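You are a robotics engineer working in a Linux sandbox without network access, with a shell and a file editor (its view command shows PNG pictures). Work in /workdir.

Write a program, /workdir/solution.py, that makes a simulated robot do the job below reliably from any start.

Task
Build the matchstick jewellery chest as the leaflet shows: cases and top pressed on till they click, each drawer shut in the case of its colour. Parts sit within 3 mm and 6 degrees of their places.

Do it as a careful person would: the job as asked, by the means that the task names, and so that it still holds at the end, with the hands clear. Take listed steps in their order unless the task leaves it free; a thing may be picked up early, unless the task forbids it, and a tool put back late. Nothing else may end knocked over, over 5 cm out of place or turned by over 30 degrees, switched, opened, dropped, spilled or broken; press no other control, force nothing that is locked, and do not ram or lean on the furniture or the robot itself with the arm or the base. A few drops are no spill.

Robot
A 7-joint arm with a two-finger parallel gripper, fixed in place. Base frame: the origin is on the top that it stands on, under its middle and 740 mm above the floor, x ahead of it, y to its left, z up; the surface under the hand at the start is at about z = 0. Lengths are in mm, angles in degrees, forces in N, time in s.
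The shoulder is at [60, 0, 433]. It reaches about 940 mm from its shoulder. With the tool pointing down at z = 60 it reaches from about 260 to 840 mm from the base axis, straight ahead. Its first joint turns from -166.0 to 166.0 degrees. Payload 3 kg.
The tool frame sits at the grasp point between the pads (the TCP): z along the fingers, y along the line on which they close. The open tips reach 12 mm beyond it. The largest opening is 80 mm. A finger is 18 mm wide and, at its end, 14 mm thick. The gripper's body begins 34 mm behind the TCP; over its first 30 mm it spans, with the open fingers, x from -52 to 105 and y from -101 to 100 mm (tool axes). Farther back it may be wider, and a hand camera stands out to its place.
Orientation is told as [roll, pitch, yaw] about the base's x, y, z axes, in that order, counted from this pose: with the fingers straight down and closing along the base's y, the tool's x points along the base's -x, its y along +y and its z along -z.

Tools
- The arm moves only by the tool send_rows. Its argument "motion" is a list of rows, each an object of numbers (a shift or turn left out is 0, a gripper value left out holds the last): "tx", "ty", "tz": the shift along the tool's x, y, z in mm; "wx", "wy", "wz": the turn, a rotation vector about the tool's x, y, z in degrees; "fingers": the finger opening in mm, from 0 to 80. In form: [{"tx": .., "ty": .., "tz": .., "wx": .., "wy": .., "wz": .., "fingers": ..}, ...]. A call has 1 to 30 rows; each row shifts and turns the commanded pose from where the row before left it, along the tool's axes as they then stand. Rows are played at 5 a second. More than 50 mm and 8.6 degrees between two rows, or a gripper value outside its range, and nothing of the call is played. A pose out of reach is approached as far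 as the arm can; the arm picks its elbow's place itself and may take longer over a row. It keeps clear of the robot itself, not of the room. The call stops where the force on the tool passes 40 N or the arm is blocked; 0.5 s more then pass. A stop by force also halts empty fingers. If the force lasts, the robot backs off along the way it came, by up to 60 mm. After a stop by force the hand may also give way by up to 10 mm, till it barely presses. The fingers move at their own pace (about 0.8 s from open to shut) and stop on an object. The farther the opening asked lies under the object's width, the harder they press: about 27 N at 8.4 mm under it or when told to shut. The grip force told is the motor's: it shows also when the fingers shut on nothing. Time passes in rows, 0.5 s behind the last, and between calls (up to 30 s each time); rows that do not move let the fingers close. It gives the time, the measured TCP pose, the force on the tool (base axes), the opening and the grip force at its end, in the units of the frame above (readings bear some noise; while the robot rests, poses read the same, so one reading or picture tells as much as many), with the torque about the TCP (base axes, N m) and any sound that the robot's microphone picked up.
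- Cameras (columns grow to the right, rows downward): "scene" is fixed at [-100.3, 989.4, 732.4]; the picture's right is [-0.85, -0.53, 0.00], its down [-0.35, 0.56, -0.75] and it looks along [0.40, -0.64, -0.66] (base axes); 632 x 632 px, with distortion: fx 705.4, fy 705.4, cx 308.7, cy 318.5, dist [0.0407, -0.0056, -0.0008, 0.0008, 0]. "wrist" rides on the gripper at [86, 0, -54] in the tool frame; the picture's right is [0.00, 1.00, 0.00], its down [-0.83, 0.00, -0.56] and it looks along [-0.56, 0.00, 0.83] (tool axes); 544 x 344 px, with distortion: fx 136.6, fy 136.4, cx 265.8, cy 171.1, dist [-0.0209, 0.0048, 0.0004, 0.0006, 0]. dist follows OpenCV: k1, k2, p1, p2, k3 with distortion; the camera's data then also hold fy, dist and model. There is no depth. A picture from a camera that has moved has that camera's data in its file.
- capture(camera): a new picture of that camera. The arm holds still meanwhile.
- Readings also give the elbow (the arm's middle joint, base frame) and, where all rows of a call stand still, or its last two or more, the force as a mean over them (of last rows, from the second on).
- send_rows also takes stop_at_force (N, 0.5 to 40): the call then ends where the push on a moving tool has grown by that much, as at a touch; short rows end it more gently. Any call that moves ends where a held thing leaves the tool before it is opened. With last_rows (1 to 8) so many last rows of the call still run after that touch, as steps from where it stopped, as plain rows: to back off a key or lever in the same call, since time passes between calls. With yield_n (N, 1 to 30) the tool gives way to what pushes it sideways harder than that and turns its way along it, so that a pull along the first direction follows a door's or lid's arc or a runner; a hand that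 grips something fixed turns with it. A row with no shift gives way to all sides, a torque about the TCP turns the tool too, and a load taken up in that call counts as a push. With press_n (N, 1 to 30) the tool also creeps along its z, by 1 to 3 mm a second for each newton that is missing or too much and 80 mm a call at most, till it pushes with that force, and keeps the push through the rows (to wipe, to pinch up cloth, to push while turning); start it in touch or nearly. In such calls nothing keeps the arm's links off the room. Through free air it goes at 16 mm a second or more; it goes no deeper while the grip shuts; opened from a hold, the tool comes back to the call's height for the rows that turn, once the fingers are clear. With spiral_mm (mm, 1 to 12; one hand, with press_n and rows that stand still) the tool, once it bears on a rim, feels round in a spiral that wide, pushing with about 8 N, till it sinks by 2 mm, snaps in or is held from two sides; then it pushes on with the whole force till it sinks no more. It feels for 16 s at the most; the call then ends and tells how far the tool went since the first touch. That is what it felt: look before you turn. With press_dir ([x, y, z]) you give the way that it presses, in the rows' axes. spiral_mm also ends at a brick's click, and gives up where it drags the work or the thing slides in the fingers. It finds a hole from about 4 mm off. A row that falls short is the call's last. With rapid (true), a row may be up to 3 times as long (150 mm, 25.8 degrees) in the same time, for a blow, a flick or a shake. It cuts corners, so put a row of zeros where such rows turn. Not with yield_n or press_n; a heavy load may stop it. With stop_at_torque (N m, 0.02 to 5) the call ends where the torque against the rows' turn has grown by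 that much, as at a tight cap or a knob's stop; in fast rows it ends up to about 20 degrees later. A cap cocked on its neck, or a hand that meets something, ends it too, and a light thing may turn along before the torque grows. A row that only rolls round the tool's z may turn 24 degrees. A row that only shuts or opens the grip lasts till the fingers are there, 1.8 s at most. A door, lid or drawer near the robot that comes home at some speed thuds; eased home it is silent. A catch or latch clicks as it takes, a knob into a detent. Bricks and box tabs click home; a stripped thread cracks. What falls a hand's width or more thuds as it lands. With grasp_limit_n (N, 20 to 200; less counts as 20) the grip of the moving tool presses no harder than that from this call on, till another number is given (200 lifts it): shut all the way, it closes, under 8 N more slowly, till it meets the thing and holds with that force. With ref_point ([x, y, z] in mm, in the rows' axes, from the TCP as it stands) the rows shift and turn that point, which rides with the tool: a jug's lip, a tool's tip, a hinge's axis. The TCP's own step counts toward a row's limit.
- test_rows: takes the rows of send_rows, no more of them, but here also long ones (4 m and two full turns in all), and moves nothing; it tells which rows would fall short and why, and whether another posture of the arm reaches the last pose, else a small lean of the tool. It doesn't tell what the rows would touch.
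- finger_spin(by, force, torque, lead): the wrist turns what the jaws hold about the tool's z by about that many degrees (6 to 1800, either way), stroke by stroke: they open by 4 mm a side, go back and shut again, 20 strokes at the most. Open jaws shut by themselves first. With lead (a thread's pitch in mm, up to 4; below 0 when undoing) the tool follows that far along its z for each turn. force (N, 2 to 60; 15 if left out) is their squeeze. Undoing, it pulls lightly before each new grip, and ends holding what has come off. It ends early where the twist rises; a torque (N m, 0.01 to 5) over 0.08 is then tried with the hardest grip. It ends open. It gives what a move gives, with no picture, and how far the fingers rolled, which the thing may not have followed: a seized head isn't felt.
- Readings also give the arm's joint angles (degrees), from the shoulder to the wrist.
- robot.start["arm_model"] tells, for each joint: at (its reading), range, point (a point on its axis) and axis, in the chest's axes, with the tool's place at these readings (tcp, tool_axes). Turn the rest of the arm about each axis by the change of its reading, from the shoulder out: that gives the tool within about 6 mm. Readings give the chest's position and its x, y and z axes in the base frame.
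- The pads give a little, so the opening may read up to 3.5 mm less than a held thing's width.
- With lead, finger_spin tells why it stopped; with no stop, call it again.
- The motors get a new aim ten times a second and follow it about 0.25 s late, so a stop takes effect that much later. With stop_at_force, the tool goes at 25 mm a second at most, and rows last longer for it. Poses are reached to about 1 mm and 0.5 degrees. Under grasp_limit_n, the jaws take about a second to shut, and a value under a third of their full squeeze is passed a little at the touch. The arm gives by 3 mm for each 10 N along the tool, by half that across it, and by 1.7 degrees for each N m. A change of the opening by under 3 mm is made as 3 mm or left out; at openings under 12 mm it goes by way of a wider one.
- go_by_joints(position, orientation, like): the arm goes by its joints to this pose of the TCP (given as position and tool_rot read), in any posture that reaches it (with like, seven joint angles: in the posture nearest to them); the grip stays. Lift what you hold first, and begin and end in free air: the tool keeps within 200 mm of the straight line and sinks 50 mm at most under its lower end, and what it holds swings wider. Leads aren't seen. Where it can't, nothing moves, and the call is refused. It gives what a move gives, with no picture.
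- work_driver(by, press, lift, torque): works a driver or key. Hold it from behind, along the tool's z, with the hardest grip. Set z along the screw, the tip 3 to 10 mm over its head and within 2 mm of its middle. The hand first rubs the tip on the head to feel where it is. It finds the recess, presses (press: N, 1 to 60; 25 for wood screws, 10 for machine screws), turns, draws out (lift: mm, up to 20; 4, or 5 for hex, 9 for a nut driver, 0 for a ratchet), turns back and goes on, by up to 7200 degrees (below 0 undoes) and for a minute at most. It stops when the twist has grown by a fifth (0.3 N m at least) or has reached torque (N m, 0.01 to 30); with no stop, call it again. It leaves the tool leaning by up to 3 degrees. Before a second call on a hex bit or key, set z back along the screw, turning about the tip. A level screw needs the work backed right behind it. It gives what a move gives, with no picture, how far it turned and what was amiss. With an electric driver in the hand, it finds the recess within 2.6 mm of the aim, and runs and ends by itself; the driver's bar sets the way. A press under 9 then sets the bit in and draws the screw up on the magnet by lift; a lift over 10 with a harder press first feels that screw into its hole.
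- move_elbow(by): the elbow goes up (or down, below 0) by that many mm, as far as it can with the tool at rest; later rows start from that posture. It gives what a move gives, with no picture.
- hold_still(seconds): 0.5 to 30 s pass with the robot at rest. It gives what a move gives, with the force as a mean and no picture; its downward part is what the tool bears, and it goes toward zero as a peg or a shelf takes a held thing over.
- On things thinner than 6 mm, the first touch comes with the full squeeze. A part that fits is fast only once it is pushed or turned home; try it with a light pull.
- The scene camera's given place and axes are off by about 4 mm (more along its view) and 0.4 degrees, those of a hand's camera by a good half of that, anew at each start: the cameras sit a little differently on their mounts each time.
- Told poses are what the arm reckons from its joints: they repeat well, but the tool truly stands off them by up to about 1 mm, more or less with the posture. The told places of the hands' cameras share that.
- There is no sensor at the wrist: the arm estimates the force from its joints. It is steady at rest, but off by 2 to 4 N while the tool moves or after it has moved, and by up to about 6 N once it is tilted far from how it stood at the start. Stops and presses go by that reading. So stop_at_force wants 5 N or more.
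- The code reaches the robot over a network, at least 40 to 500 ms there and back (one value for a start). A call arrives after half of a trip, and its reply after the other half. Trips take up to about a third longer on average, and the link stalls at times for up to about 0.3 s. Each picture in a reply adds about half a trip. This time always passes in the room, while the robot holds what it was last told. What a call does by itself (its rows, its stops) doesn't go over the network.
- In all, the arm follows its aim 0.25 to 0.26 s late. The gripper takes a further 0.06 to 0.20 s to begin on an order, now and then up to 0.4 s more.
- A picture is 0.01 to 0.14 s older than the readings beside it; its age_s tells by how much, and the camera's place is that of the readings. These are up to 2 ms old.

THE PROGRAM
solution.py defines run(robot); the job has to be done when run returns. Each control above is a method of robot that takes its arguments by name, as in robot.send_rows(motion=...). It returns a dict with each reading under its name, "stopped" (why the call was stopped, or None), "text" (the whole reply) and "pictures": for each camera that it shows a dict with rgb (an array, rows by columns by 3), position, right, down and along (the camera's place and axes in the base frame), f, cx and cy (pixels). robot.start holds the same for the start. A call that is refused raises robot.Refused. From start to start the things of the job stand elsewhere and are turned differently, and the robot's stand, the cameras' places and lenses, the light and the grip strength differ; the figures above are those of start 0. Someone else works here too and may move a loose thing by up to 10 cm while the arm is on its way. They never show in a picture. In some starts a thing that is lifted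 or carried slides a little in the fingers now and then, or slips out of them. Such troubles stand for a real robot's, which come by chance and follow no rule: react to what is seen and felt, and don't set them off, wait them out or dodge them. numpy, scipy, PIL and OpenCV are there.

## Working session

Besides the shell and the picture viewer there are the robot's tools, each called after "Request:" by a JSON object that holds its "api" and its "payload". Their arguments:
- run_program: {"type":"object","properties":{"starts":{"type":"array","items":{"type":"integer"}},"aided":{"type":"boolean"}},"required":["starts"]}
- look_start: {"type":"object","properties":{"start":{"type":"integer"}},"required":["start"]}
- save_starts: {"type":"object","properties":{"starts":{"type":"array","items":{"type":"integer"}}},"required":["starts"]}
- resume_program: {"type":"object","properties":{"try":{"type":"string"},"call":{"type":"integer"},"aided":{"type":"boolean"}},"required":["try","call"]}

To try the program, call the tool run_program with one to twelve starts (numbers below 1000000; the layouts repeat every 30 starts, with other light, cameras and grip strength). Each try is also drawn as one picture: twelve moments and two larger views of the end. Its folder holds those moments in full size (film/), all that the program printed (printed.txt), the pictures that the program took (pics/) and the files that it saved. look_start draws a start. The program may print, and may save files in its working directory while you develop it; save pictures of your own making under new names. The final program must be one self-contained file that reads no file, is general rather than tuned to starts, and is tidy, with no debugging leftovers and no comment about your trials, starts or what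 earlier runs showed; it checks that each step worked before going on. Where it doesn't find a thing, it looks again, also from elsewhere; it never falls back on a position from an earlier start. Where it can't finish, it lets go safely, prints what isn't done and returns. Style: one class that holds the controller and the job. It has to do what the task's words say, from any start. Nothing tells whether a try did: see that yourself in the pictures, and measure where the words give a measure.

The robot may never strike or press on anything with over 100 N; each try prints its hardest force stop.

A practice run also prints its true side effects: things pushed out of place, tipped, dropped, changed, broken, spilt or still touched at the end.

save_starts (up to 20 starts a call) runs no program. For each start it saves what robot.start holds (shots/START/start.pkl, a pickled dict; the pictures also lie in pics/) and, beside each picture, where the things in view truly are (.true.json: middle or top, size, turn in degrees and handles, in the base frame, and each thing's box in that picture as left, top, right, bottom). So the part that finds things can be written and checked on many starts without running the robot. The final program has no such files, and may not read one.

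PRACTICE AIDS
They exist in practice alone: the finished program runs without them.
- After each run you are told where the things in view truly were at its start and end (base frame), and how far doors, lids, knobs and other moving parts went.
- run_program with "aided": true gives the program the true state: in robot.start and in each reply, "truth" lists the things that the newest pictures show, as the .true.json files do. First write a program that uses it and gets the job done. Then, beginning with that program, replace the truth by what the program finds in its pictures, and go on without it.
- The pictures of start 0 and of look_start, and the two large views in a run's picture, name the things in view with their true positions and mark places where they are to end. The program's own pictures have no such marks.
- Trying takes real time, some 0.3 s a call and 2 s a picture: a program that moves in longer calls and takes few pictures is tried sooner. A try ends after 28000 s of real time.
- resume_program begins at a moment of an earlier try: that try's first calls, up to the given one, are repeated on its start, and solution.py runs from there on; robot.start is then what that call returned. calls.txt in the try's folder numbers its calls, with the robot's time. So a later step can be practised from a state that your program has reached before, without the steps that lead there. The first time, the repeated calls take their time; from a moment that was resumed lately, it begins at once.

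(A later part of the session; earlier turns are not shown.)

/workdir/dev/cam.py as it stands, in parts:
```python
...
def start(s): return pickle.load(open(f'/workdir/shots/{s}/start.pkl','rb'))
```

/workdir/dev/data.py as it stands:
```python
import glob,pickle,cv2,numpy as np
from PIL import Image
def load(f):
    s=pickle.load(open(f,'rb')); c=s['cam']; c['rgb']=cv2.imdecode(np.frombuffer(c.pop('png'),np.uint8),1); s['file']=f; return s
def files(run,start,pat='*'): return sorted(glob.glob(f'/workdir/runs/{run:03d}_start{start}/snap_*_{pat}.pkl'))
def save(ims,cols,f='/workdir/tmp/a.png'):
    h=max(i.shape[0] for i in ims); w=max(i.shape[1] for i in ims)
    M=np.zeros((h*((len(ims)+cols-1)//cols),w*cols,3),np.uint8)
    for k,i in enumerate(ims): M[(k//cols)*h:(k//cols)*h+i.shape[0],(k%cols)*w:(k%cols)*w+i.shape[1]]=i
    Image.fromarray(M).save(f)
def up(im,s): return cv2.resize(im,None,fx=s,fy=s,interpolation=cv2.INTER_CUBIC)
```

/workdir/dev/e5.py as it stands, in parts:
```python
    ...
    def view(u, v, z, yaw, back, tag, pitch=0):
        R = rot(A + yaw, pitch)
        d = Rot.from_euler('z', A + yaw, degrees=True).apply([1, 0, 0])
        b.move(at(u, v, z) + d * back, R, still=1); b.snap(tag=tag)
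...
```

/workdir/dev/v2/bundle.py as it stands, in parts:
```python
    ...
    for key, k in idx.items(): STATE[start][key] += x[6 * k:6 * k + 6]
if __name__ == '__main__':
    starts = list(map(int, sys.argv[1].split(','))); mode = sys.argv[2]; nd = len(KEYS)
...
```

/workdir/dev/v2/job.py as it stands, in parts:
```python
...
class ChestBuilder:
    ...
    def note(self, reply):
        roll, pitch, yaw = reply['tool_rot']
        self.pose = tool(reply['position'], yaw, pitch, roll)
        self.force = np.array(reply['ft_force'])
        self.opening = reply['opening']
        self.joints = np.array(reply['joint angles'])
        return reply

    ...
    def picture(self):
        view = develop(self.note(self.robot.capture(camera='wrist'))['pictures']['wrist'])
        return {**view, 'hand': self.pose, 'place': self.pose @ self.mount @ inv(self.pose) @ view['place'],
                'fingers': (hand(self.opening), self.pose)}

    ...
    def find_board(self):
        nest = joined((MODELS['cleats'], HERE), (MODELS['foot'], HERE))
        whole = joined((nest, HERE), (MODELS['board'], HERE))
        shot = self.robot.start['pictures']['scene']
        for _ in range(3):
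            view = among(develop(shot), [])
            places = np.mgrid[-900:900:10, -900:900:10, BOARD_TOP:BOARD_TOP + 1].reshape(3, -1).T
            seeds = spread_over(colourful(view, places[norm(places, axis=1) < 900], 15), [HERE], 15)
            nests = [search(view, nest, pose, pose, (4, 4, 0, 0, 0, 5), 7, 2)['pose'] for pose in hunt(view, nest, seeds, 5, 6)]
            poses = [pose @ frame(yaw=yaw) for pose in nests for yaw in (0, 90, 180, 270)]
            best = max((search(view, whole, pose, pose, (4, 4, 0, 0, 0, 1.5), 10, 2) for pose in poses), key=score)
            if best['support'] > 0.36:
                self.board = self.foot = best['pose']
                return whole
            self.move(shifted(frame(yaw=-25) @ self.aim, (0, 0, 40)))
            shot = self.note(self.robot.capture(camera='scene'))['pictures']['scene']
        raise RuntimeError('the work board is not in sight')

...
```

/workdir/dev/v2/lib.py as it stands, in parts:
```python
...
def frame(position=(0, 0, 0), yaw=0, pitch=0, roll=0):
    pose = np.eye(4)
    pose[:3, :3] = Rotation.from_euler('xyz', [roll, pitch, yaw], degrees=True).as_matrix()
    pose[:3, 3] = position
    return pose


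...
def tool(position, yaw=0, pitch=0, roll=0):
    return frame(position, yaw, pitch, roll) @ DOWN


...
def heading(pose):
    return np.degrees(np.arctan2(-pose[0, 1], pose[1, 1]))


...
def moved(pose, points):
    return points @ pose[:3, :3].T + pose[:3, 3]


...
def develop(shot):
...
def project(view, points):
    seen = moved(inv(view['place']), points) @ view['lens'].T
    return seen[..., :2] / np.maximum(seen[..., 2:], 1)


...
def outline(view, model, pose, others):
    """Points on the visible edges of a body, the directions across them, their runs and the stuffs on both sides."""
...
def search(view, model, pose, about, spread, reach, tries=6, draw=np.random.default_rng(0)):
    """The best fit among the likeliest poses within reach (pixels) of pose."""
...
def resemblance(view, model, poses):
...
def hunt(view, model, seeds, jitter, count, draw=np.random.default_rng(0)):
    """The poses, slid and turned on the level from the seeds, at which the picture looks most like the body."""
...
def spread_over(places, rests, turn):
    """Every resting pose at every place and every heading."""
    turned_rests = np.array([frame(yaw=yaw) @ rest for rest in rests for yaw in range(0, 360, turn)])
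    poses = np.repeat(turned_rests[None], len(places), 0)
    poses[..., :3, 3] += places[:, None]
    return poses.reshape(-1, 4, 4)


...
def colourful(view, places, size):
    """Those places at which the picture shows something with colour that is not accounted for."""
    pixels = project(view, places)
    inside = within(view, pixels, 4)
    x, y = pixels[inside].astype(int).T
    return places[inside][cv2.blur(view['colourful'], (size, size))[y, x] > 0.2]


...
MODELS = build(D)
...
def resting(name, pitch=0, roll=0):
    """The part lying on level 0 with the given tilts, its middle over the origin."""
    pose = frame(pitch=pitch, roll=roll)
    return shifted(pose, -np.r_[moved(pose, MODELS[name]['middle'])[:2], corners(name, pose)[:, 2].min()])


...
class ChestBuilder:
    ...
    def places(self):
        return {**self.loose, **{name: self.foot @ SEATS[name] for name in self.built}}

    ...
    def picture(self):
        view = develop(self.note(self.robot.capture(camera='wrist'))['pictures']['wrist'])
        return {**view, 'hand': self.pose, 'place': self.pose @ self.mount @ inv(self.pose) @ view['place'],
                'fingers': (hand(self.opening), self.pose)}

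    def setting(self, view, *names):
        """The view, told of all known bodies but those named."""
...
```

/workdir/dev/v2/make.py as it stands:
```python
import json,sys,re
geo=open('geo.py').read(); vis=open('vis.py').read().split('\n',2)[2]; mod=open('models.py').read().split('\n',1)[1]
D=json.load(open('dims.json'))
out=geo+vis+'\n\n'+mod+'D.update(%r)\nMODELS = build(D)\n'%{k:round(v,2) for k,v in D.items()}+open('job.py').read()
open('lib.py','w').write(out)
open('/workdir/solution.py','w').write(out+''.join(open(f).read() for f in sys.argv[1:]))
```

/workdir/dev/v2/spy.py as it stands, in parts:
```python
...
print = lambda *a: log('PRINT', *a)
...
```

```bash
cd /workdir; python - <<'E'
import pickle,numpy as np,sys,glob
sys.path.insert(0,'dev/v2')
from lib import *
np.set_printoptions(suppress=True,precision=3)
for s in (0,6,7,11):
    st=pickle.load(open(f'shots/{s}/start.pkl','rb'))
    w=st['pictures']['wrist']; print({k:v for k,v in w.items() if k!='rgb'})
    r,p,y=st['tool_rot']; P=tool(st['position'],y,p,r)
    print(st['position'],st['tool_rot']);print(inv(P)@develop(w)['place'])
E
cat runs/022_start6/pics/*.json | head -40; ls runs/022_start6/pics
```

```text
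{'position': array([253.4, 435.1, 413.4]), 'right': array([0.   , 1.   , 0.001]), 'down': array([ 0.826, -0.001,  0.564]), 'along': array([ 0.564,  0.   , -0.826]), 'f': 136.6, 'cx': 265.8, 'cy': 171.1, 'fy': 136.4, 'dist': array([-0.021,  0.005,  0.   ,  0.001,  0.   ]), 'model': 'radial', 'age_s': 0.045}
[340.2, 435.5, 358.5] [0.0, 0.0, 0.0]
[[ -0.     -0.826  -0.564  86.8  ]
 [  1.     -0.001   0.     -0.4  ]
 [ -0.     -0.564   0.826 -54.9  ]
 [  0.      0.      0.      1.   ]]
{'position': array([-72. , 388.5, 429.6]), 'right': array([-0.001,  1.   ,  0.002]), 'down': array([ 0.829, -0.001,  0.56 ]), 'along': array([ 0.56 ,  0.002, -0.829]), 'f': 136.6, 'cx': 265.8, 'cy': 171.1, 'fy': 136.4, 'dist': array([-0.021,  0.005,  0.   ,  0.001,  0.   ]), 'model': 'radial', 'age_s': 0.031}
[12.7, 389.2, 374.5] [0.2, 0.1, 0.1]
[[ -0.001  -0.828  -0.561  84.797]
 [  1.     -0.     -0.002  -0.36 ]
 [  0.001  -0.561   0.828 -54.954]
 [  0.      0.      0.      1.   ]]
{'position': array([388.6, -99.7, 390.7]), 'right': array([0.001, 1.   , 0.001]), 'down': array([ 0.827, -0.001,  0.562]), 'along': array([ 0.562,  0.   , -0.827]), 'f': 136.6, 'cx': 265.8, 'cy': 171.1, 'fy': 136.4, 'dist': array([-0.021,  0.005,  0.   ,  0.001,  0.   ]), 'model': 'radial', 'age_s': 0.042}
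[472.9, -99.1, 335.8] [0.0, 0.0, 0.0]
[[ -0.001  -0.827  -0.562  84.3  ]
 [  1.     -0.001   0.     -0.6  ]
 [ -0.     -0.562   0.827 -54.9  ]
 [  0.      0.      0.      1.   ]]
{'position': array([108.5, 410.2, 406.6]), 'right': array([-0.004,  1.   ,  0.001]), 'down': array([0.825, 0.003, 0.565]), 'along': array([ 0.565,  0.003, -0.825]), 'f': 136.6, 'cx': 265.8, 'cy': 171.1, 'fy': 136.4, 'dist': array([-0.021,  0.005,  0.   ,  0.001,  0.   ]), 'model': 'radial', 'age_s': 0.035}
[195.4, 411.1, 352.1] [0.1, -0.1, 0.2]
[[  0.     -0.826  -0.564  86.807]
 [  1.      0.001  -0.     -0.501]
 [  0.     -0.564   0.826 -54.653]
 [  0.      0.      0.      1.   ]]
{"position": [-48.7, 1425.9, 789.1], "right": [-0.9532, -0.3022, 0.0], "down": [-0.158, 0.4982, -0.8525], "along": [0.2577, -0.8127, -0.5227], "f": 852.9, "cx": 308.7, "cy": 318.5, "fy": 852.9, "dist": [0.0407, -0.0056, -0.0008, 0.0008, 0], "model": "radial", "age_s": 0.095}{"position": [-72.0, 388.5, 429.6], "right": [-0.0006, 1.0, 0.0022], "down": [0.8286, -0.0007, 0.5598], "along": [0.5598, 0.0022, -0.8286], "f": 136.6, "cx": 265.8, "cy": 171.1, "fy": 136.4, "dist": [-0.0209, 0.0048, 0.0004, 0.0006, 0], "model": "radial", "age_s": 0.031}{"position": [184.3, 421.6, 212.2], "right": [-0.0002, 1.0, 0.0019], "down": [0.828, -0.0009, 0.5608], "along": [0.5608, 0.0017, -0.828], "f": 136.6, "cx": 265.8, "cy": 171.1, "fy": 136.4, "dist": [-0.0209, 0.0048, 0.0004, 0.0006, 0], "model": "radial", "age_s": 0.027}000_scene.json
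000_scene.png
000_wrist.json
000_wrist.png
005_wrist.json
005_wrist.png
```

```bash
cd /workdir/dev/v2; python - <<'E'
s=open('job.py').read()
s=s.replace("develop(self.note(self.robot.capture(camera='wrist'))['pictures']['wrist'])","develop(self.robot.capture(camera='wrist')['pictures']['wrist'])")
s=s.replace("self.note(self.robot.capture(camera='scene'))['pictures']['scene']","self.robot.capture(camera='scene')['pictures']['scene']")
open('job.py','w').write(s)
E
python make.py spy.py; cat ../v1/fake.py
```

```text
import sys,json,pickle,os
os.chdir('/workdir/tmp'); sys.path.insert(0,'/workdir')
from solution import *
class Fake:
    def __init__(s,n):
        s.start=pickle.load(open(f'/workdir/shots/{n}/start.pkl','rb')); s.start['truth']=json.load(open(f'/workdir/shots/{n}/pics/000_scene.true.json'))['things']
        s.pose=tool(s.start['position']); s.op=80; s.path=[]; s.b=None
    def rep(s,text='time_s'):
        r=Rotation.from_matrix((s.pose@DOWN)[:3,:3]).as_euler('xyz',degrees=True)
        return {'position':list(s.pose[:3,3]),'tool_rot':list(r),'ft_force':[0,0,0],'opening':s.op,'joint angles':[0]*7,'stopped':None,'text':text,'time_s':0}
    def send_rows(s,motion,**kw):
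        for r in motion:
            T=np.eye(4); T[:3,3]=[r.get(k,0) for k in ('tx','ty','tz')]; T[:3,:3]=Rotation.from_rotvec([r.get(k,0) for k in ('wx','wy','wz')],degrees=True).as_matrix()
            assert norm(T[:3,3])<=50 and Rotation.from_matrix(T[:3,:3]).magnitude()<np.radians(8.6)
            s.pose=s.pose@T
            if 'fingers' in r: s.op=max(r['fingers'],s.w)
        return s.rep()
    def test_rows(s,motion): return {'text':'time_s'}
class B(Aided):
    def snap(s,*a): pass
    def look_at(s,n): s.robot.r.w=WIDTHS[kind(n)]
    def look_at_grasp(s): pass
    def look_at_hand(s): pass
    def look_at_chest(s): pass
    def check(s,n,ok): print('done',n)
    def let_go(s): s.robot.r.w=0; super().let_go()
    def push_down(s,goal,*a): s.move(goal); return True
    def plan(s,goal,*a):
        t=time.process_time(); r=super().plan(goal,*a)
        print('   %s %.1fs'%(s.held,time.process_time()-t),*([str((inv(s.board)@np.r_[x[:3],1])[:3].round().astype(int))+str(x[3:5].round().astype(int)) for x in r[1:]] if r else ['NONE']))
        return r
    def choose_grip(s,name,final):
        g=super().choose_grip(name,final)
        if g is not None and s.comfort(name,s.loose[name]@g,(name,))<1: print('   comfort %.1f'%s.comfort(name,s.loose[name]@g,(name,)))
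        return g
f=Fake(int(sys.argv[1])); f.w=0; b=B(Spy(f))
try: b.build()
except Exception: print(traceback.format_exc()[-600:])
print(open('log.txt').read()[-300:])
```

Request:
{"api": "run_program", "payload": {"starts": [6], "aided": true}}

```text
start 6: the program ran to its end; ended at 140 s after 84 calls; force stops 0; side effects: none; picture: runs/023_start6/film.png
truly, at the start (base frame, mm): red little drawer middle [328.0, 180.0, 36.0], turned -90.0 degrees; green little drawer middle [228.0, 280.0, 36.0], turned -90.0 degrees; blue little drawer middle [228.0, 180.0, 36.0], turned -90.0 degrees; yellow little drawer middle [328.0, 280.0, 36.0], turned -90.0 degrees; little mirror middle [429.0, 425.0, 60.0], turned -90.0 degrees; ring cone middle [425.0, 175.0, 45.0], turned -90.0 degrees; ring cone middle [425.0, 120.0, 45.0], turned -90.0 degrees; red drawer case middle [237.0, 705.0, 44.0], turned -90.0 degrees; green drawer case middle [367.0, 585.0, 44.0], turned -90.0 degrees; blue drawer case middle [237.0, 585.0, 44.0], turned -90.0 degrees; yellow drawer case middle [367.0, 705.0, 44.0], turned -90.0 degrees; chest top middle [425.0, 265.0, 40.0], turned -90.0 degrees; chest foot middle [287.0, 425.0, 36.0], turned -90.0 degrees
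truly, at the end (base frame, mm): red little drawer middle [328.0, 180.0, 36.0], turned -90.0 degrees; green little drawer middle [228.0, 280.0, 36.0], turned -90.0 degrees; yellow little drawer middle [328.0, 280.0, 36.0], turned -90.0 degrees; little mirror middle [429.0, 425.0, 60.0], turned -90.0 degrees; ring cone middle [425.0, 175.0, 45.0], turned -90.0 degrees; ring cone middle [425.0, 120.0, 45.0], turned -90.0 degrees; red drawer case middle [102.0, 697.0, 29.0], turned -127.0 degrees; green drawer case middle [367.0, 585.0, 44.0], turned -90.0 degrees; blue drawer case middle [237.0, 585.0, 44.0], turned -90.0 degrees; yellow drawer case middle [367.0, 705.0, 44.0], turned -90.0 degrees; chest top middle [425.0, 265.0, 40.0], turned -90.0 degrees; chest foot middle [287.0, 425.0, 36.0], turned -90.0 degrees; drawer work board middle [317.0, 425.0, 19.0], turned -90.0 degrees
solution.py:898: UserWarning: Gimbal lock detected. Setting third angle to zero since it is not possible to uniquely determine all angles.
  return self.comfort([shifted(seat @ grip, (0, 0, z)) for z in (0, 25)], self.span(name), name)
```

```bash
cd /workdir; cat runs/023_start6/log.txt | cut -c1-250
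```

```text
mount [1.34, -0.65, -2.39, -0.24, 0.07, 0.18] board [288.4 424.6  26.9] -0.09 err [ 1.4 -0.4 -0.1] a-0 t0/0
  FOUND 5 red case [ -54.4 -139.4   -0.     0.     0.     0.6] BAD [  -2.5 -419.8   -0.1] a0 t0/0 1s
  FOUND 5 mirror [  52.3 -224.    -0.     0.     0.    89.6] BAD [ -88.3 -224.7   -0.1] a90 t0/0 1s
  FOUND 6 green case [  79.6  160.3   -0.1   -0.    -0.  -179.8] BAD [ 1.2 -0.2 -0.2] a-180 t0/0 1s
  FOUND 11 red case [-50.4 279.4  -0.    0.    0.  -90. ] BAD [ 1.5 -0.9 -0.2] a-90 t0/0 0s
take red case [ 0.  0. 21.] [90.   0.   0.  30.9] #41 t69
 hover 12 red case 0.83/0.60 BAD [ 1.3  0.2 -0.3] a-90 t0/0 
PRINT the red case is not between the fingers
take red case [-0. -0. 21.] [269.9   0.    0.  149. ] #52 t88
  not found 13 red case 1s
 hover 13 red case None False lost red case
  FOUND 14 red case [-159.2  282.7    1.8 -125.4    4.1  125.4] BAD [ -45.4   18.6 -106.3] a89 t90/17 1s
take red case [ 0.  0. 21.] [176.3  60.    0.   30.9] #60 t101
  FOUND 15 red case [-175.8  285.7    1.8   43.9  -82.    43.9] BAD [ 1.6 -0.5 -0.4] a93 t90/90 0s
 hover 15 red case 0.69/0.37 BAD [ 1.6 -0.5 -0.4] a93 t90/90 
take red case [-0. -0. 21.] [ 56.3 -30.   -0.   80.3] #65 t107
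 hover 16 red case 0.82/0.64 BAD [2.5 0.5 0. ] a137 t90/90 
PRINT no way to take the red case
PRINT no way to take the red case
PRINT no way to take the red case
PRINT no way to take the red case
END cpu 25
```

View /workdir/runs/023_start6/film.png

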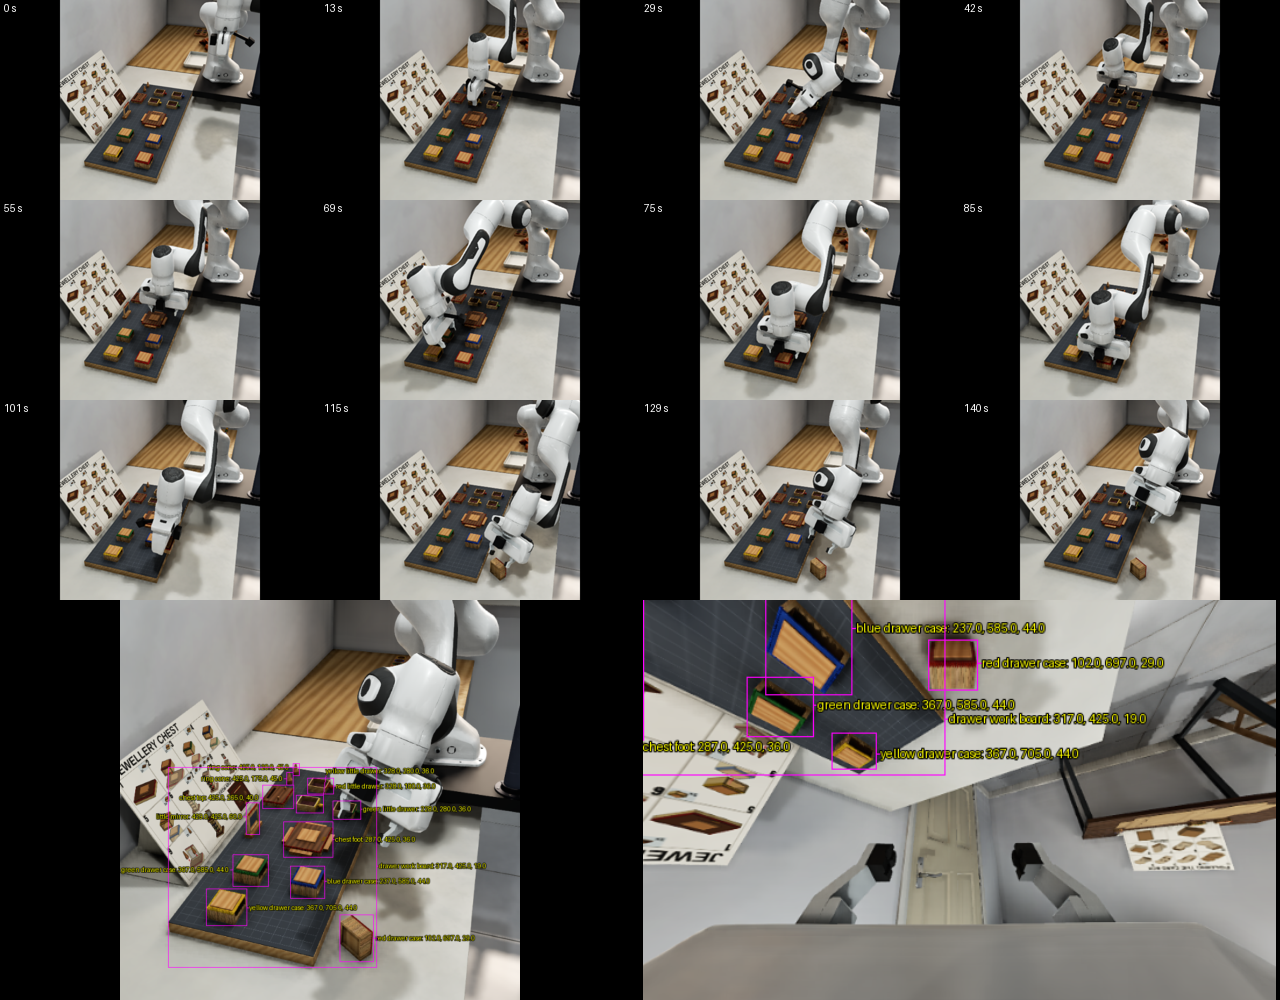

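```bash
cd /workdir/dev/v2; cat common.py; cat > sv.py <<'E'
"""sv.py RUN START ks [cols scale overlay crop]: montage of snaps with the state's outlines"""
import sys,glob,pickle,cv2,numpy as np
from lib import *
def snapfiles(run,start): return sorted(glob.glob('/workdir/runs/%03d_start%s/snap_*.pkl'%(int(run),start)))
def load(f):
    s=pickle.load(open(f,'rb')); c=s['cam']; c['rgb']=cv2.imdecode(np.frombuffer(c['png'],np.uint8),1)
    b=ChestBuilder.__new__(ChestBuilder); b.__dict__.update({k:v for k,v in s.items() if k not in('cam','truth','tag','call')}); b.random=np.random.default_rng(0)
    class R:
        def capture(self,camera): return {'pictures':{'wrist':c}}
    b.robot=R(); return b,b.picture(),s
def drawn(b,v,bodies,scale=2,gamma=0.75):
    im=cv2.resize((255*(np.clip(v['rgb'],0,255)/255)**gamma).astype(np.uint8),None,fx=scale,fy=scale,interpolation=cv2.INTER_CUBIC)
    for name,pose,col in bodies:
        w=b.setting(v,name)
        pts=outline(w,MODELS[name],pose,w['others'])[0]
        for x,y in project(v,pts): im[int(round((y+.5)*scale-.5)),int(round((x+.5)*scale-.5))]=col
    return im
def montage(ims,cols,path='/workdir/tmp/a.png'):
    while len(ims)%cols: ims.append(ims[0]*0)
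    cv2.imwrite(path,np.vstack([np.hstack(ims[i:i+cols]) for i in range(0,len(ims),cols)])[...,::-1])
if __name__=='__main__':
    fs=snapfiles(*sys.argv[1:3]); a=sys.argv+[None]*5; ims=[]; sc=float(a[5] or 1)
    for k in eval(sys.argv[3]):
        b,v,s=load(fs[k]); bodies=[]
        if a[6]=='1':
            bodies=[(n,p,(0,255,255)) for n,p in b.places().items()]+([(b.held,b.pose@b.in_hand,(255,0,255))] if b.held else [])
        im=drawn(b,v,bodies,sc)
        if a[7]: x0,y0,x1,y1=(int(t*sc) for t in eval(a[7])); im=im[y0:y1,x0:x1].copy()
        cv2.putText(im,'%d %s'%(k,s['tag']),(4,14),0,.5,(255,255,0),1); ims.append(im)
    montage(ims,int(a[4] or 2))
E
python sv.py 23 6 "[0,1,2,3,4,5,6,7,8,9,10,11,12]" 3 1
```

```text
import sys; sys.path.insert(0,'/workdir/dev')
from models import *
from data import load, files, save, up
import pickle, glob
np.set_printoptions(suppress=True, precision=2, linewidth=200)
SEATS = {'foot': frame()}
SEATS.update({c + ' case': frame((0, 0, 14 + 30.1 * k)) for k, c in enumerate(COLOURS)})
SEATS['top'] = frame((0, 0, 134.5))
SEATS.update({c + ' drawer': frame((-1, 0, 21 + 30.1 * k)) for k, c in enumerate(COLOURS)})
SEATS.update({'mirror': frame((19.5, 0, 141.8)), 'left cone': frame((-12, 27, 149.5)), 'right cone': frame((-12, -27, 149.5))})
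RUNS = {1:16, 9:16, 10:16, 15:16, **{s:17 for s in (0,2,3,4,5,6,7,8,11,12)}}
def gam(im,g=0.7): return (255*(np.clip(im,0,255)/255.)**g).astype(np.uint8)
def bodies(s, M, board):
    B = {n: p for n, p in s['loose'].items()}
    B.update({n: s['foot'] @ SEATS[n] for n in s['built']})
    if s['held']: B[s['held']] = s['pose'] @ s['in_hand']
    B.update(board=board, cleats=board, holder=board @ frame((142, 0, 0)))
    B = {n: (M[n], p) for n, p in B.items()}
    B['hand'] = (hand(s['opening']), s['pose'])
    return B
def render(view, B):
    h, w = view['rgb'].shape[:2]
    px = np.mgrid[:h, :w][::-1].reshape(2, -1).T
    d, st, n, b = cast(list(B.values()), view['place'][:3, 3], rays_of(view, px))
    return (PAINT[st] * np.where(b < 0, 1, 0.75 + 0.25 * n[:, 2])[:, None]).reshape(h, w, 3), st.reshape(h, w)
def draw(view, pts, S, crop=None, col=(0, 255, 255), im=None, g=0.7):
    x0, y0, x1, y1 = crop or (0, 0, *view['rgb'].shape[1::-1])
    if im is None: im = up(gam(view['rgb'][y0:y1, x0:x1], g), S)
    for x, y in (project(view, pts) - (x0, y0) + 0.5) * S - 0.5:
        if 0 <= x < im.shape[1] - 1 and 0 <= y < im.shape[0] - 1: im[int(y + .5), int(x + .5)] = col
    return im
```

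View /workdir/tmp/a.png

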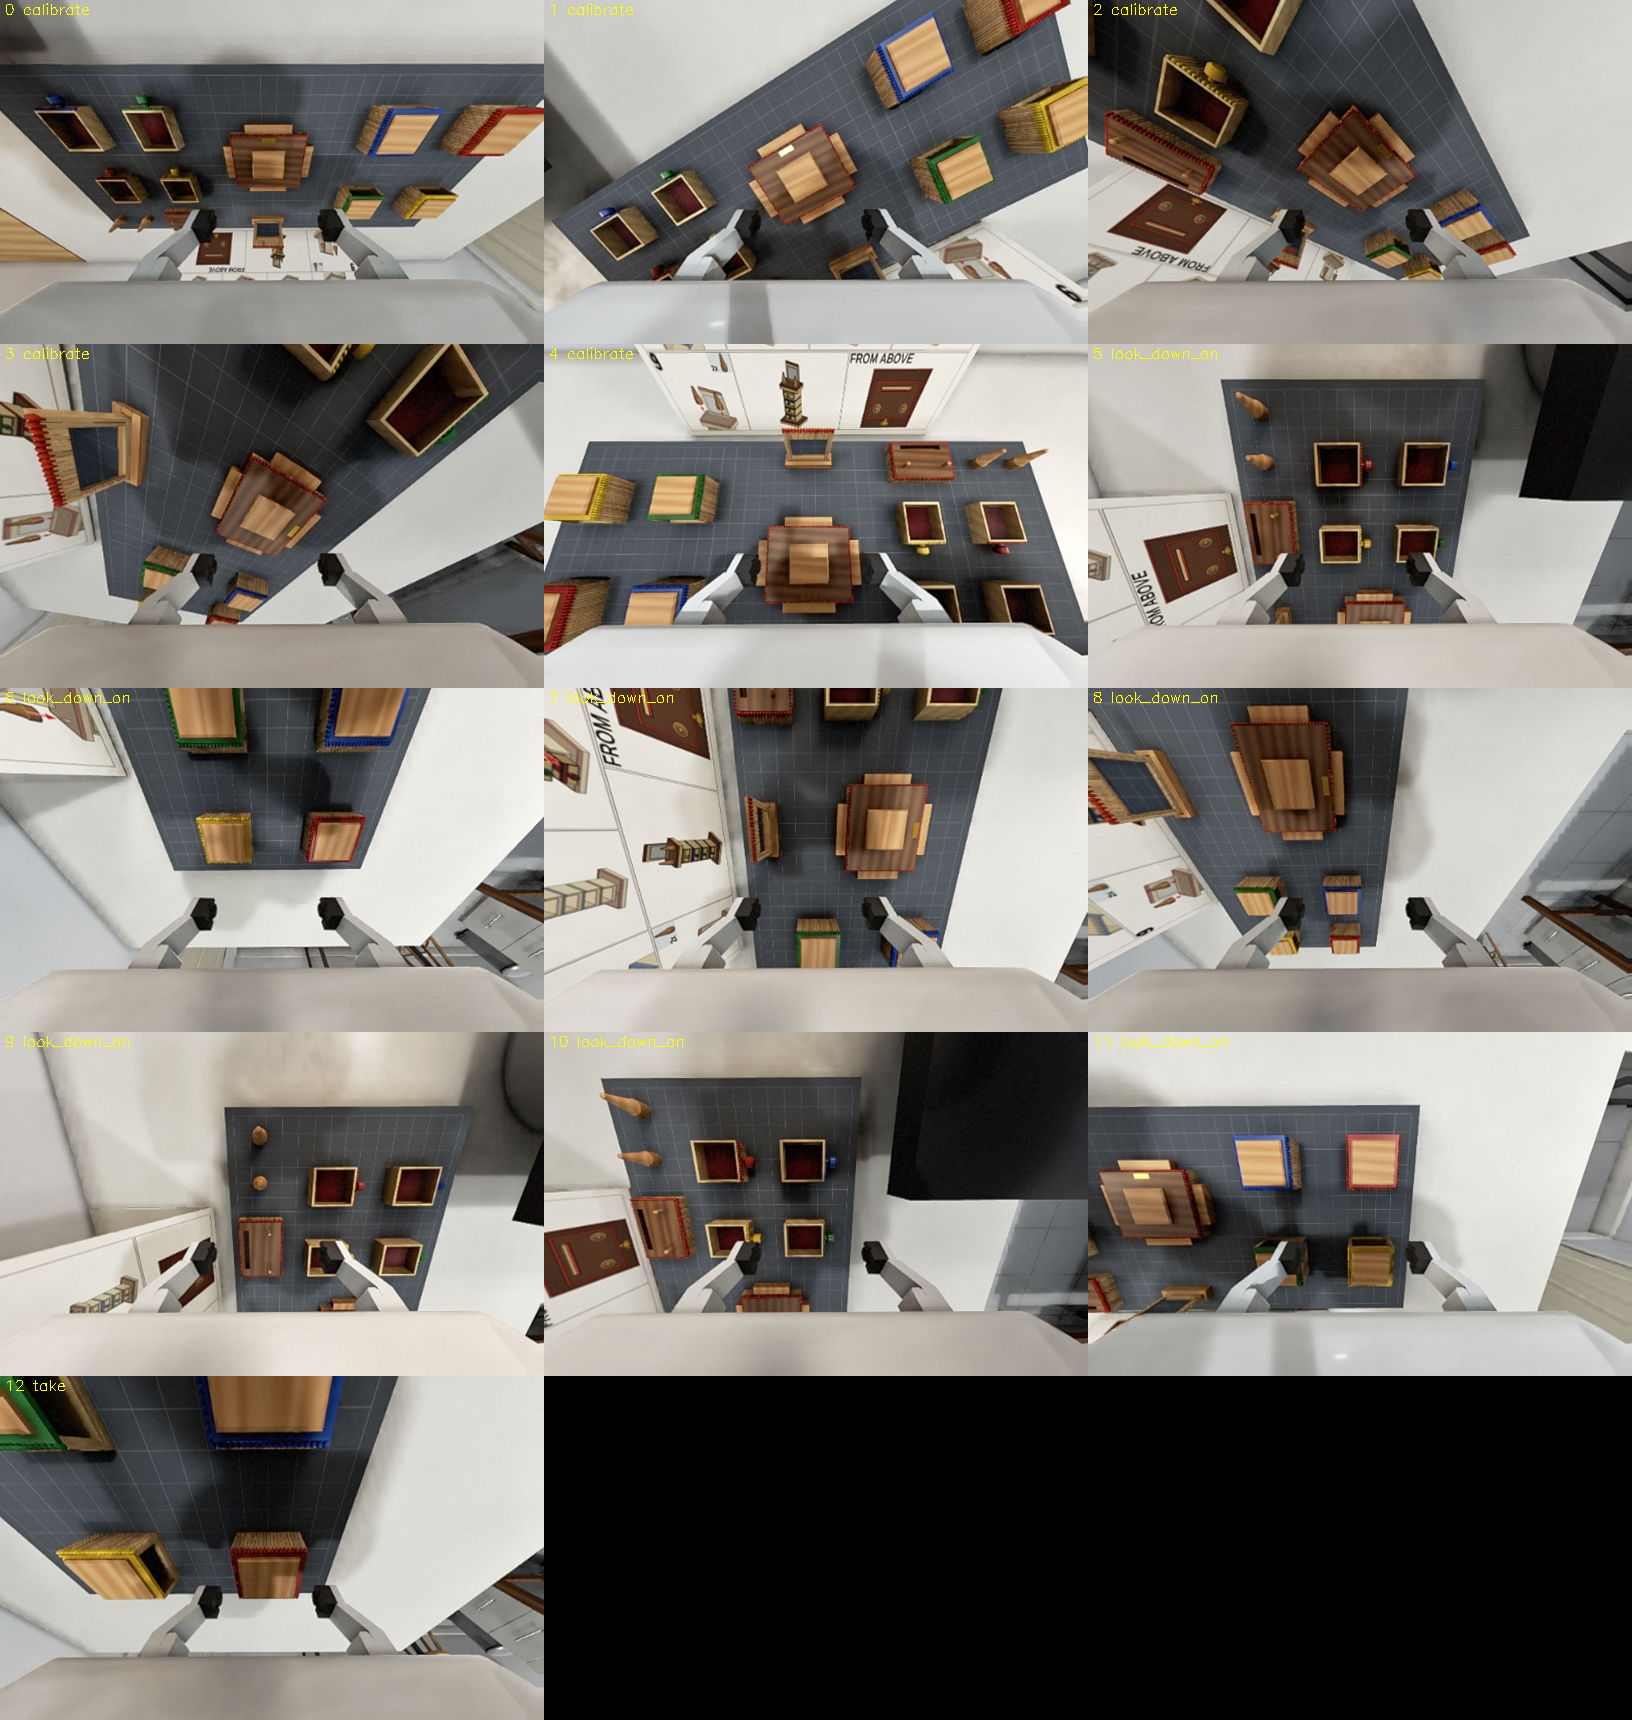

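```bash
cd /workdir/dev/v2; export OMP_NUM_THREADS=1; cat > t10.py <<'E'
from sv import *
import lib,time
np.set_printoptions(suppress=True,precision=1,linewidth=200)
LAY={'red case':(-50,280),'green case':(80,160),'blue case':(-50,160),'yellow case':(80,280),'red drawer':(41,-245),'green drawer':(-59,-145),'blue drawer':(-59,-245),'yellow drawer':(41,-145),'top':(138,-160),'mirror':(142,0),'left cone':(138,-250)}
fs=snapfiles(sys.argv[1],sys.argv[2])
for k in eval(sys.argv[3]):
    b,v,s=load(fs[k]); b.loose={}; b.holder=None; view=b.setting(v); print('view',k)
    for name in LAY:
        t=time.time()
        rest=resting(name); grid=np.mgrid[-120:180:6,-340:340:6,0:1].reshape(3,-1).T
        places=moved(b.board,grid); places=places[norm(places[:,:2]-view['place'][:2,3],axis=1)<1.1*(view['place'][2,3]-27)]
        rise=moved(rest,MODELS[name]['middle'])
        poses=hunt(view,MODELS[name],spread_over(colourful(view,places+rise,7)-rise,[rest],15),3,4); t1=time.time()-t; out=[]
        for pose in poses:
            l0=resemblance(view,MODELS[name],pose[None])[0]
            fit=search(view,MODELS[name],pose,frame(moved(pose,MODELS[name]['middle']),heading(pose)),(3,3,.3,0,0,5),7,2)
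            p=inv(b.board)@fit['pose']; ok=min(norm(p[:2,3]-q) for q in [LAY[name]]+[(138,-305)]*('cone' in name))<5
            out.append('%s%.2f>%.2f/%.2f(%d)'%('OK ' if ok else '%d,%d '%tuple(p[:2,3]),l0,resemblance(view,MODELS[name],fit['pose'][None])[0],fit['support'],heading(p)))
        print('  %-13s %.1f %.1f'%(name,t1,time.time()-t),' | '.join(out))
E
python t10.py 23 6 "[5,6,7]"
```

```text
view 5
  red case      0.3 0.5 126,-156 0.57>0.49/0.19(179) | 126,-176 0.57>0.50/0.27(-89) | 126,-175 0.57>0.50/0.27(-178) | 126,-176 0.56>0.46/0.30(91)
  green case    0.3 0.3 
  blue case     0.3 0.3 
  yellow case   0.3 0.4 44,-147 0.48>0.34/0.38(-90) | 44,-146 0.46>0.33/0.39(0)
  red drawer    0.3 0.5 47,-244 0.80>0.78/0.81(0) | 47,-245 0.68>0.78/0.81(0) | 50,-244 0.67>0.50/0.67(-179) | 47,-144 0.67>0.49/0.72(0)
  green drawer  0.3 0.5 -52,-144 0.74>0.72/0.70(0) | -52,-144 0.73>0.72/0.70(0) | -52,-144 0.65>0.72/0.69(0) | 47,-144 0.61>0.60/0.70(0)
  blue drawer   0.3 0.5 -52,-244 0.78>0.74/0.69(0) | -52,-244 0.74>0.74/0.69(0) | -52,-244 0.73>0.75/0.69(0) | 50,-142 0.64>0.60/0.43(-89)
  yellow drawer 0.3 0.5 47,-144 0.83>0.81/0.75(0) | 47,-144 0.83>0.81/0.75(0) | 47,-144 0.74>0.80/0.75(0) | 46,-141 0.70>0.59/0.22(-37)
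  top           0.3 0.6 OK 0.79>0.78/0.50(0) | OK 0.73>0.78/0.50(0) | OK 0.73>0.72/0.40(-179) | OK 0.71>0.72/0.40(-179)
  mirror        0.4 0.5 117,-177 0.68>0.63/0.23(-179) | 55,-223 0.64>0.64/0.22(90) | 117,-185 0.64>0.59/0.23(179) | -37,-163 0.63>0.45/0.18(-73)
  left cone     0.2 0.3 OK 0.90>0.82/0.53(66) | OK 0.90>0.82/0.53(-113) | OK 0.89>0.84/0.54(107) | OK 0.89>0.89/0.53(-27)
view 6
  red case      0.1 0.3 OK 0.81>0.79/0.50(-179) | OK 0.76>0.74/0.56(-90) | OK 0.75>0.72/0.55(0) | OK 0.72>0.71/0.42(89)
  green case    0.1 0.4 OK 0.72>0.66/0.55(90) | OK 0.72>0.67/0.58(-179) | OK 0.72>0.68/0.48(0) | OK 0.71>0.67/0.45(-90)
  blue case     0.1 0.4 OK 0.72>0.70/0.46(-179) | OK 0.71>0.66/0.54(90) | OK 0.70>0.65/0.54(0) | OK 0.67>0.66/0.45(-89)
  yellow case   0.1 0.3 OK 0.87>0.80/0.43(178) | OK 0.86>0.74/0.45(-91) | OK 0.85>0.74/0.45(-91) | OK 0.82>0.78/0.41(-1)
  red drawer    0.1 0.3 -45,282 0.54>0.38/0.13(77) | -40,270 0.54>0.50/0.10(25) | -82,276 0.53>0.49/0.14(-86) | -55,316 0.53>0.45/0.11(4)
  green drawer  0.1 0.4 82,147 0.47>0.46/0.11(162) | 85,158 0.47>0.30/0.14(-164) | 84,159 0.46>0.44/0.12(-41) | 88,160 0.45>0.44/0.27(-90)
  blue drawer   0.1 0.4 -71,152 0.49>0.40/0.08(-51) | -56,166 0.48>0.36/0.25(-179) | -77,153 0.47>0.46/0.06(-130) | -71,153 0.47>0.44/0.09(-126)
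  yellow drawer 0.1 0.3 77,292 0.51>0.45/0.19(-4) | 73,288 0.50>0.48/0.23(-92) | 81,277 0.50>0.40/0.11(49) | 89,290 0.50>0.43/0.16(95)
  top           0.1 0.3 -61,296 0.57>0.55/0.26(-179) | -60,276 0.57>0.50/0.12(-10) | -60,274 0.57>0.50/0.21(-178) | -59,297 0.55>0.51/0.11(122)
  mirror        0.1 0.2 -25,285 0.70>0.65/0.26(-88) | -35,285 0.70>0.69/0.27(-88) | -40,284 0.70>0.64/0.30(-87) | -50,272 0.69>0.67/0.23(0)
  left cone     0.1 0.1 60,312 0.69>0.68/0.09(115) | 61,309 0.67>0.66/0.16(19) | 61,309 0.67>0.65/0.17(-160) | 61,309 0.66>0.65/0.13(-34)
view 7
  red case      0.1 0.3 135,-130 0.56>0.46/0.23(0) | 43,-133 0.54>0.49/0.17(-89) | 135,-138 0.53>0.48/0.27(-89) | 133,-133 0.53>0.49/0.19(82)
  green case    0.1 0.2 OK 0.76>0.75/0.54(0) | OK 0.75>0.74/0.54(179) | OK 0.75>0.75/0.54(0) | OK 0.74>0.74/0.54(-90)
  blue case     0.1 0.1 
  yellow case   0.1 0.3 79,160 0.55>0.40/0.53(179) | 79,159 0.55>0.37/0.53(0) | 79,159 0.53>0.40/0.52(-90) | 74,159 0.52>0.39/0.39(-91)
  red drawer    0.1 0.4 38,-142 0.65>0.58/0.16(154) | 37,-137 0.64>0.57/0.14(145) | 37,-143 0.63>0.58/0.20(147) | -50,-145 0.62>0.43/0.49(179)
  green drawer  0.1 0.4 -52,-145 0.73>0.71/0.58(0) | -53,-145 0.66>0.71/0.58(0) | 71,167 0.52>0.42/0.28(88) | 71,167 0.51>0.42/0.27(88)
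  blue drawer   0.1 0.4 -53,-145 0.51>0.45/0.26(-88) | -53,-145 0.50>0.50/0.56(0) | -57,-136 0.49>0.40/0.12(-127) | -57,-137 0.49>0.41/0.12(-123)
  yellow drawer 0.1 0.4 47,-144 0.71>0.66/0.58(0) | -53,-145 0.59>0.47/0.57(0) | -52,-145 0.58>0.47/0.58(0) | OK 0.57>0.50/0.20(49)
  top           0.1 0.4 137,-140 0.55>0.48/0.15(179) | 137,-131 0.53>0.51/0.15(0) | 137,-2 0.50>0.41/0.17(-179) | 137,-127 0.50>0.46/0.16(179)
  mirror        0.1 0.3 77,-115 0.72>0.65/0.23(0) | 137,2 0.71>0.70/0.47(179) | 137,2 0.69>0.70/0.47(-179) | 69,-115 0.63>0.47/0.14(0)
  left cone     0.1 0.2 139,25 0.77>0.62/0.39(-161) | 139,25 0.77>0.61/0.38(-71) | 138,25 0.77>0.70/0.36(-24) | 140,25 0.76>0.69/0.39(-116)
```

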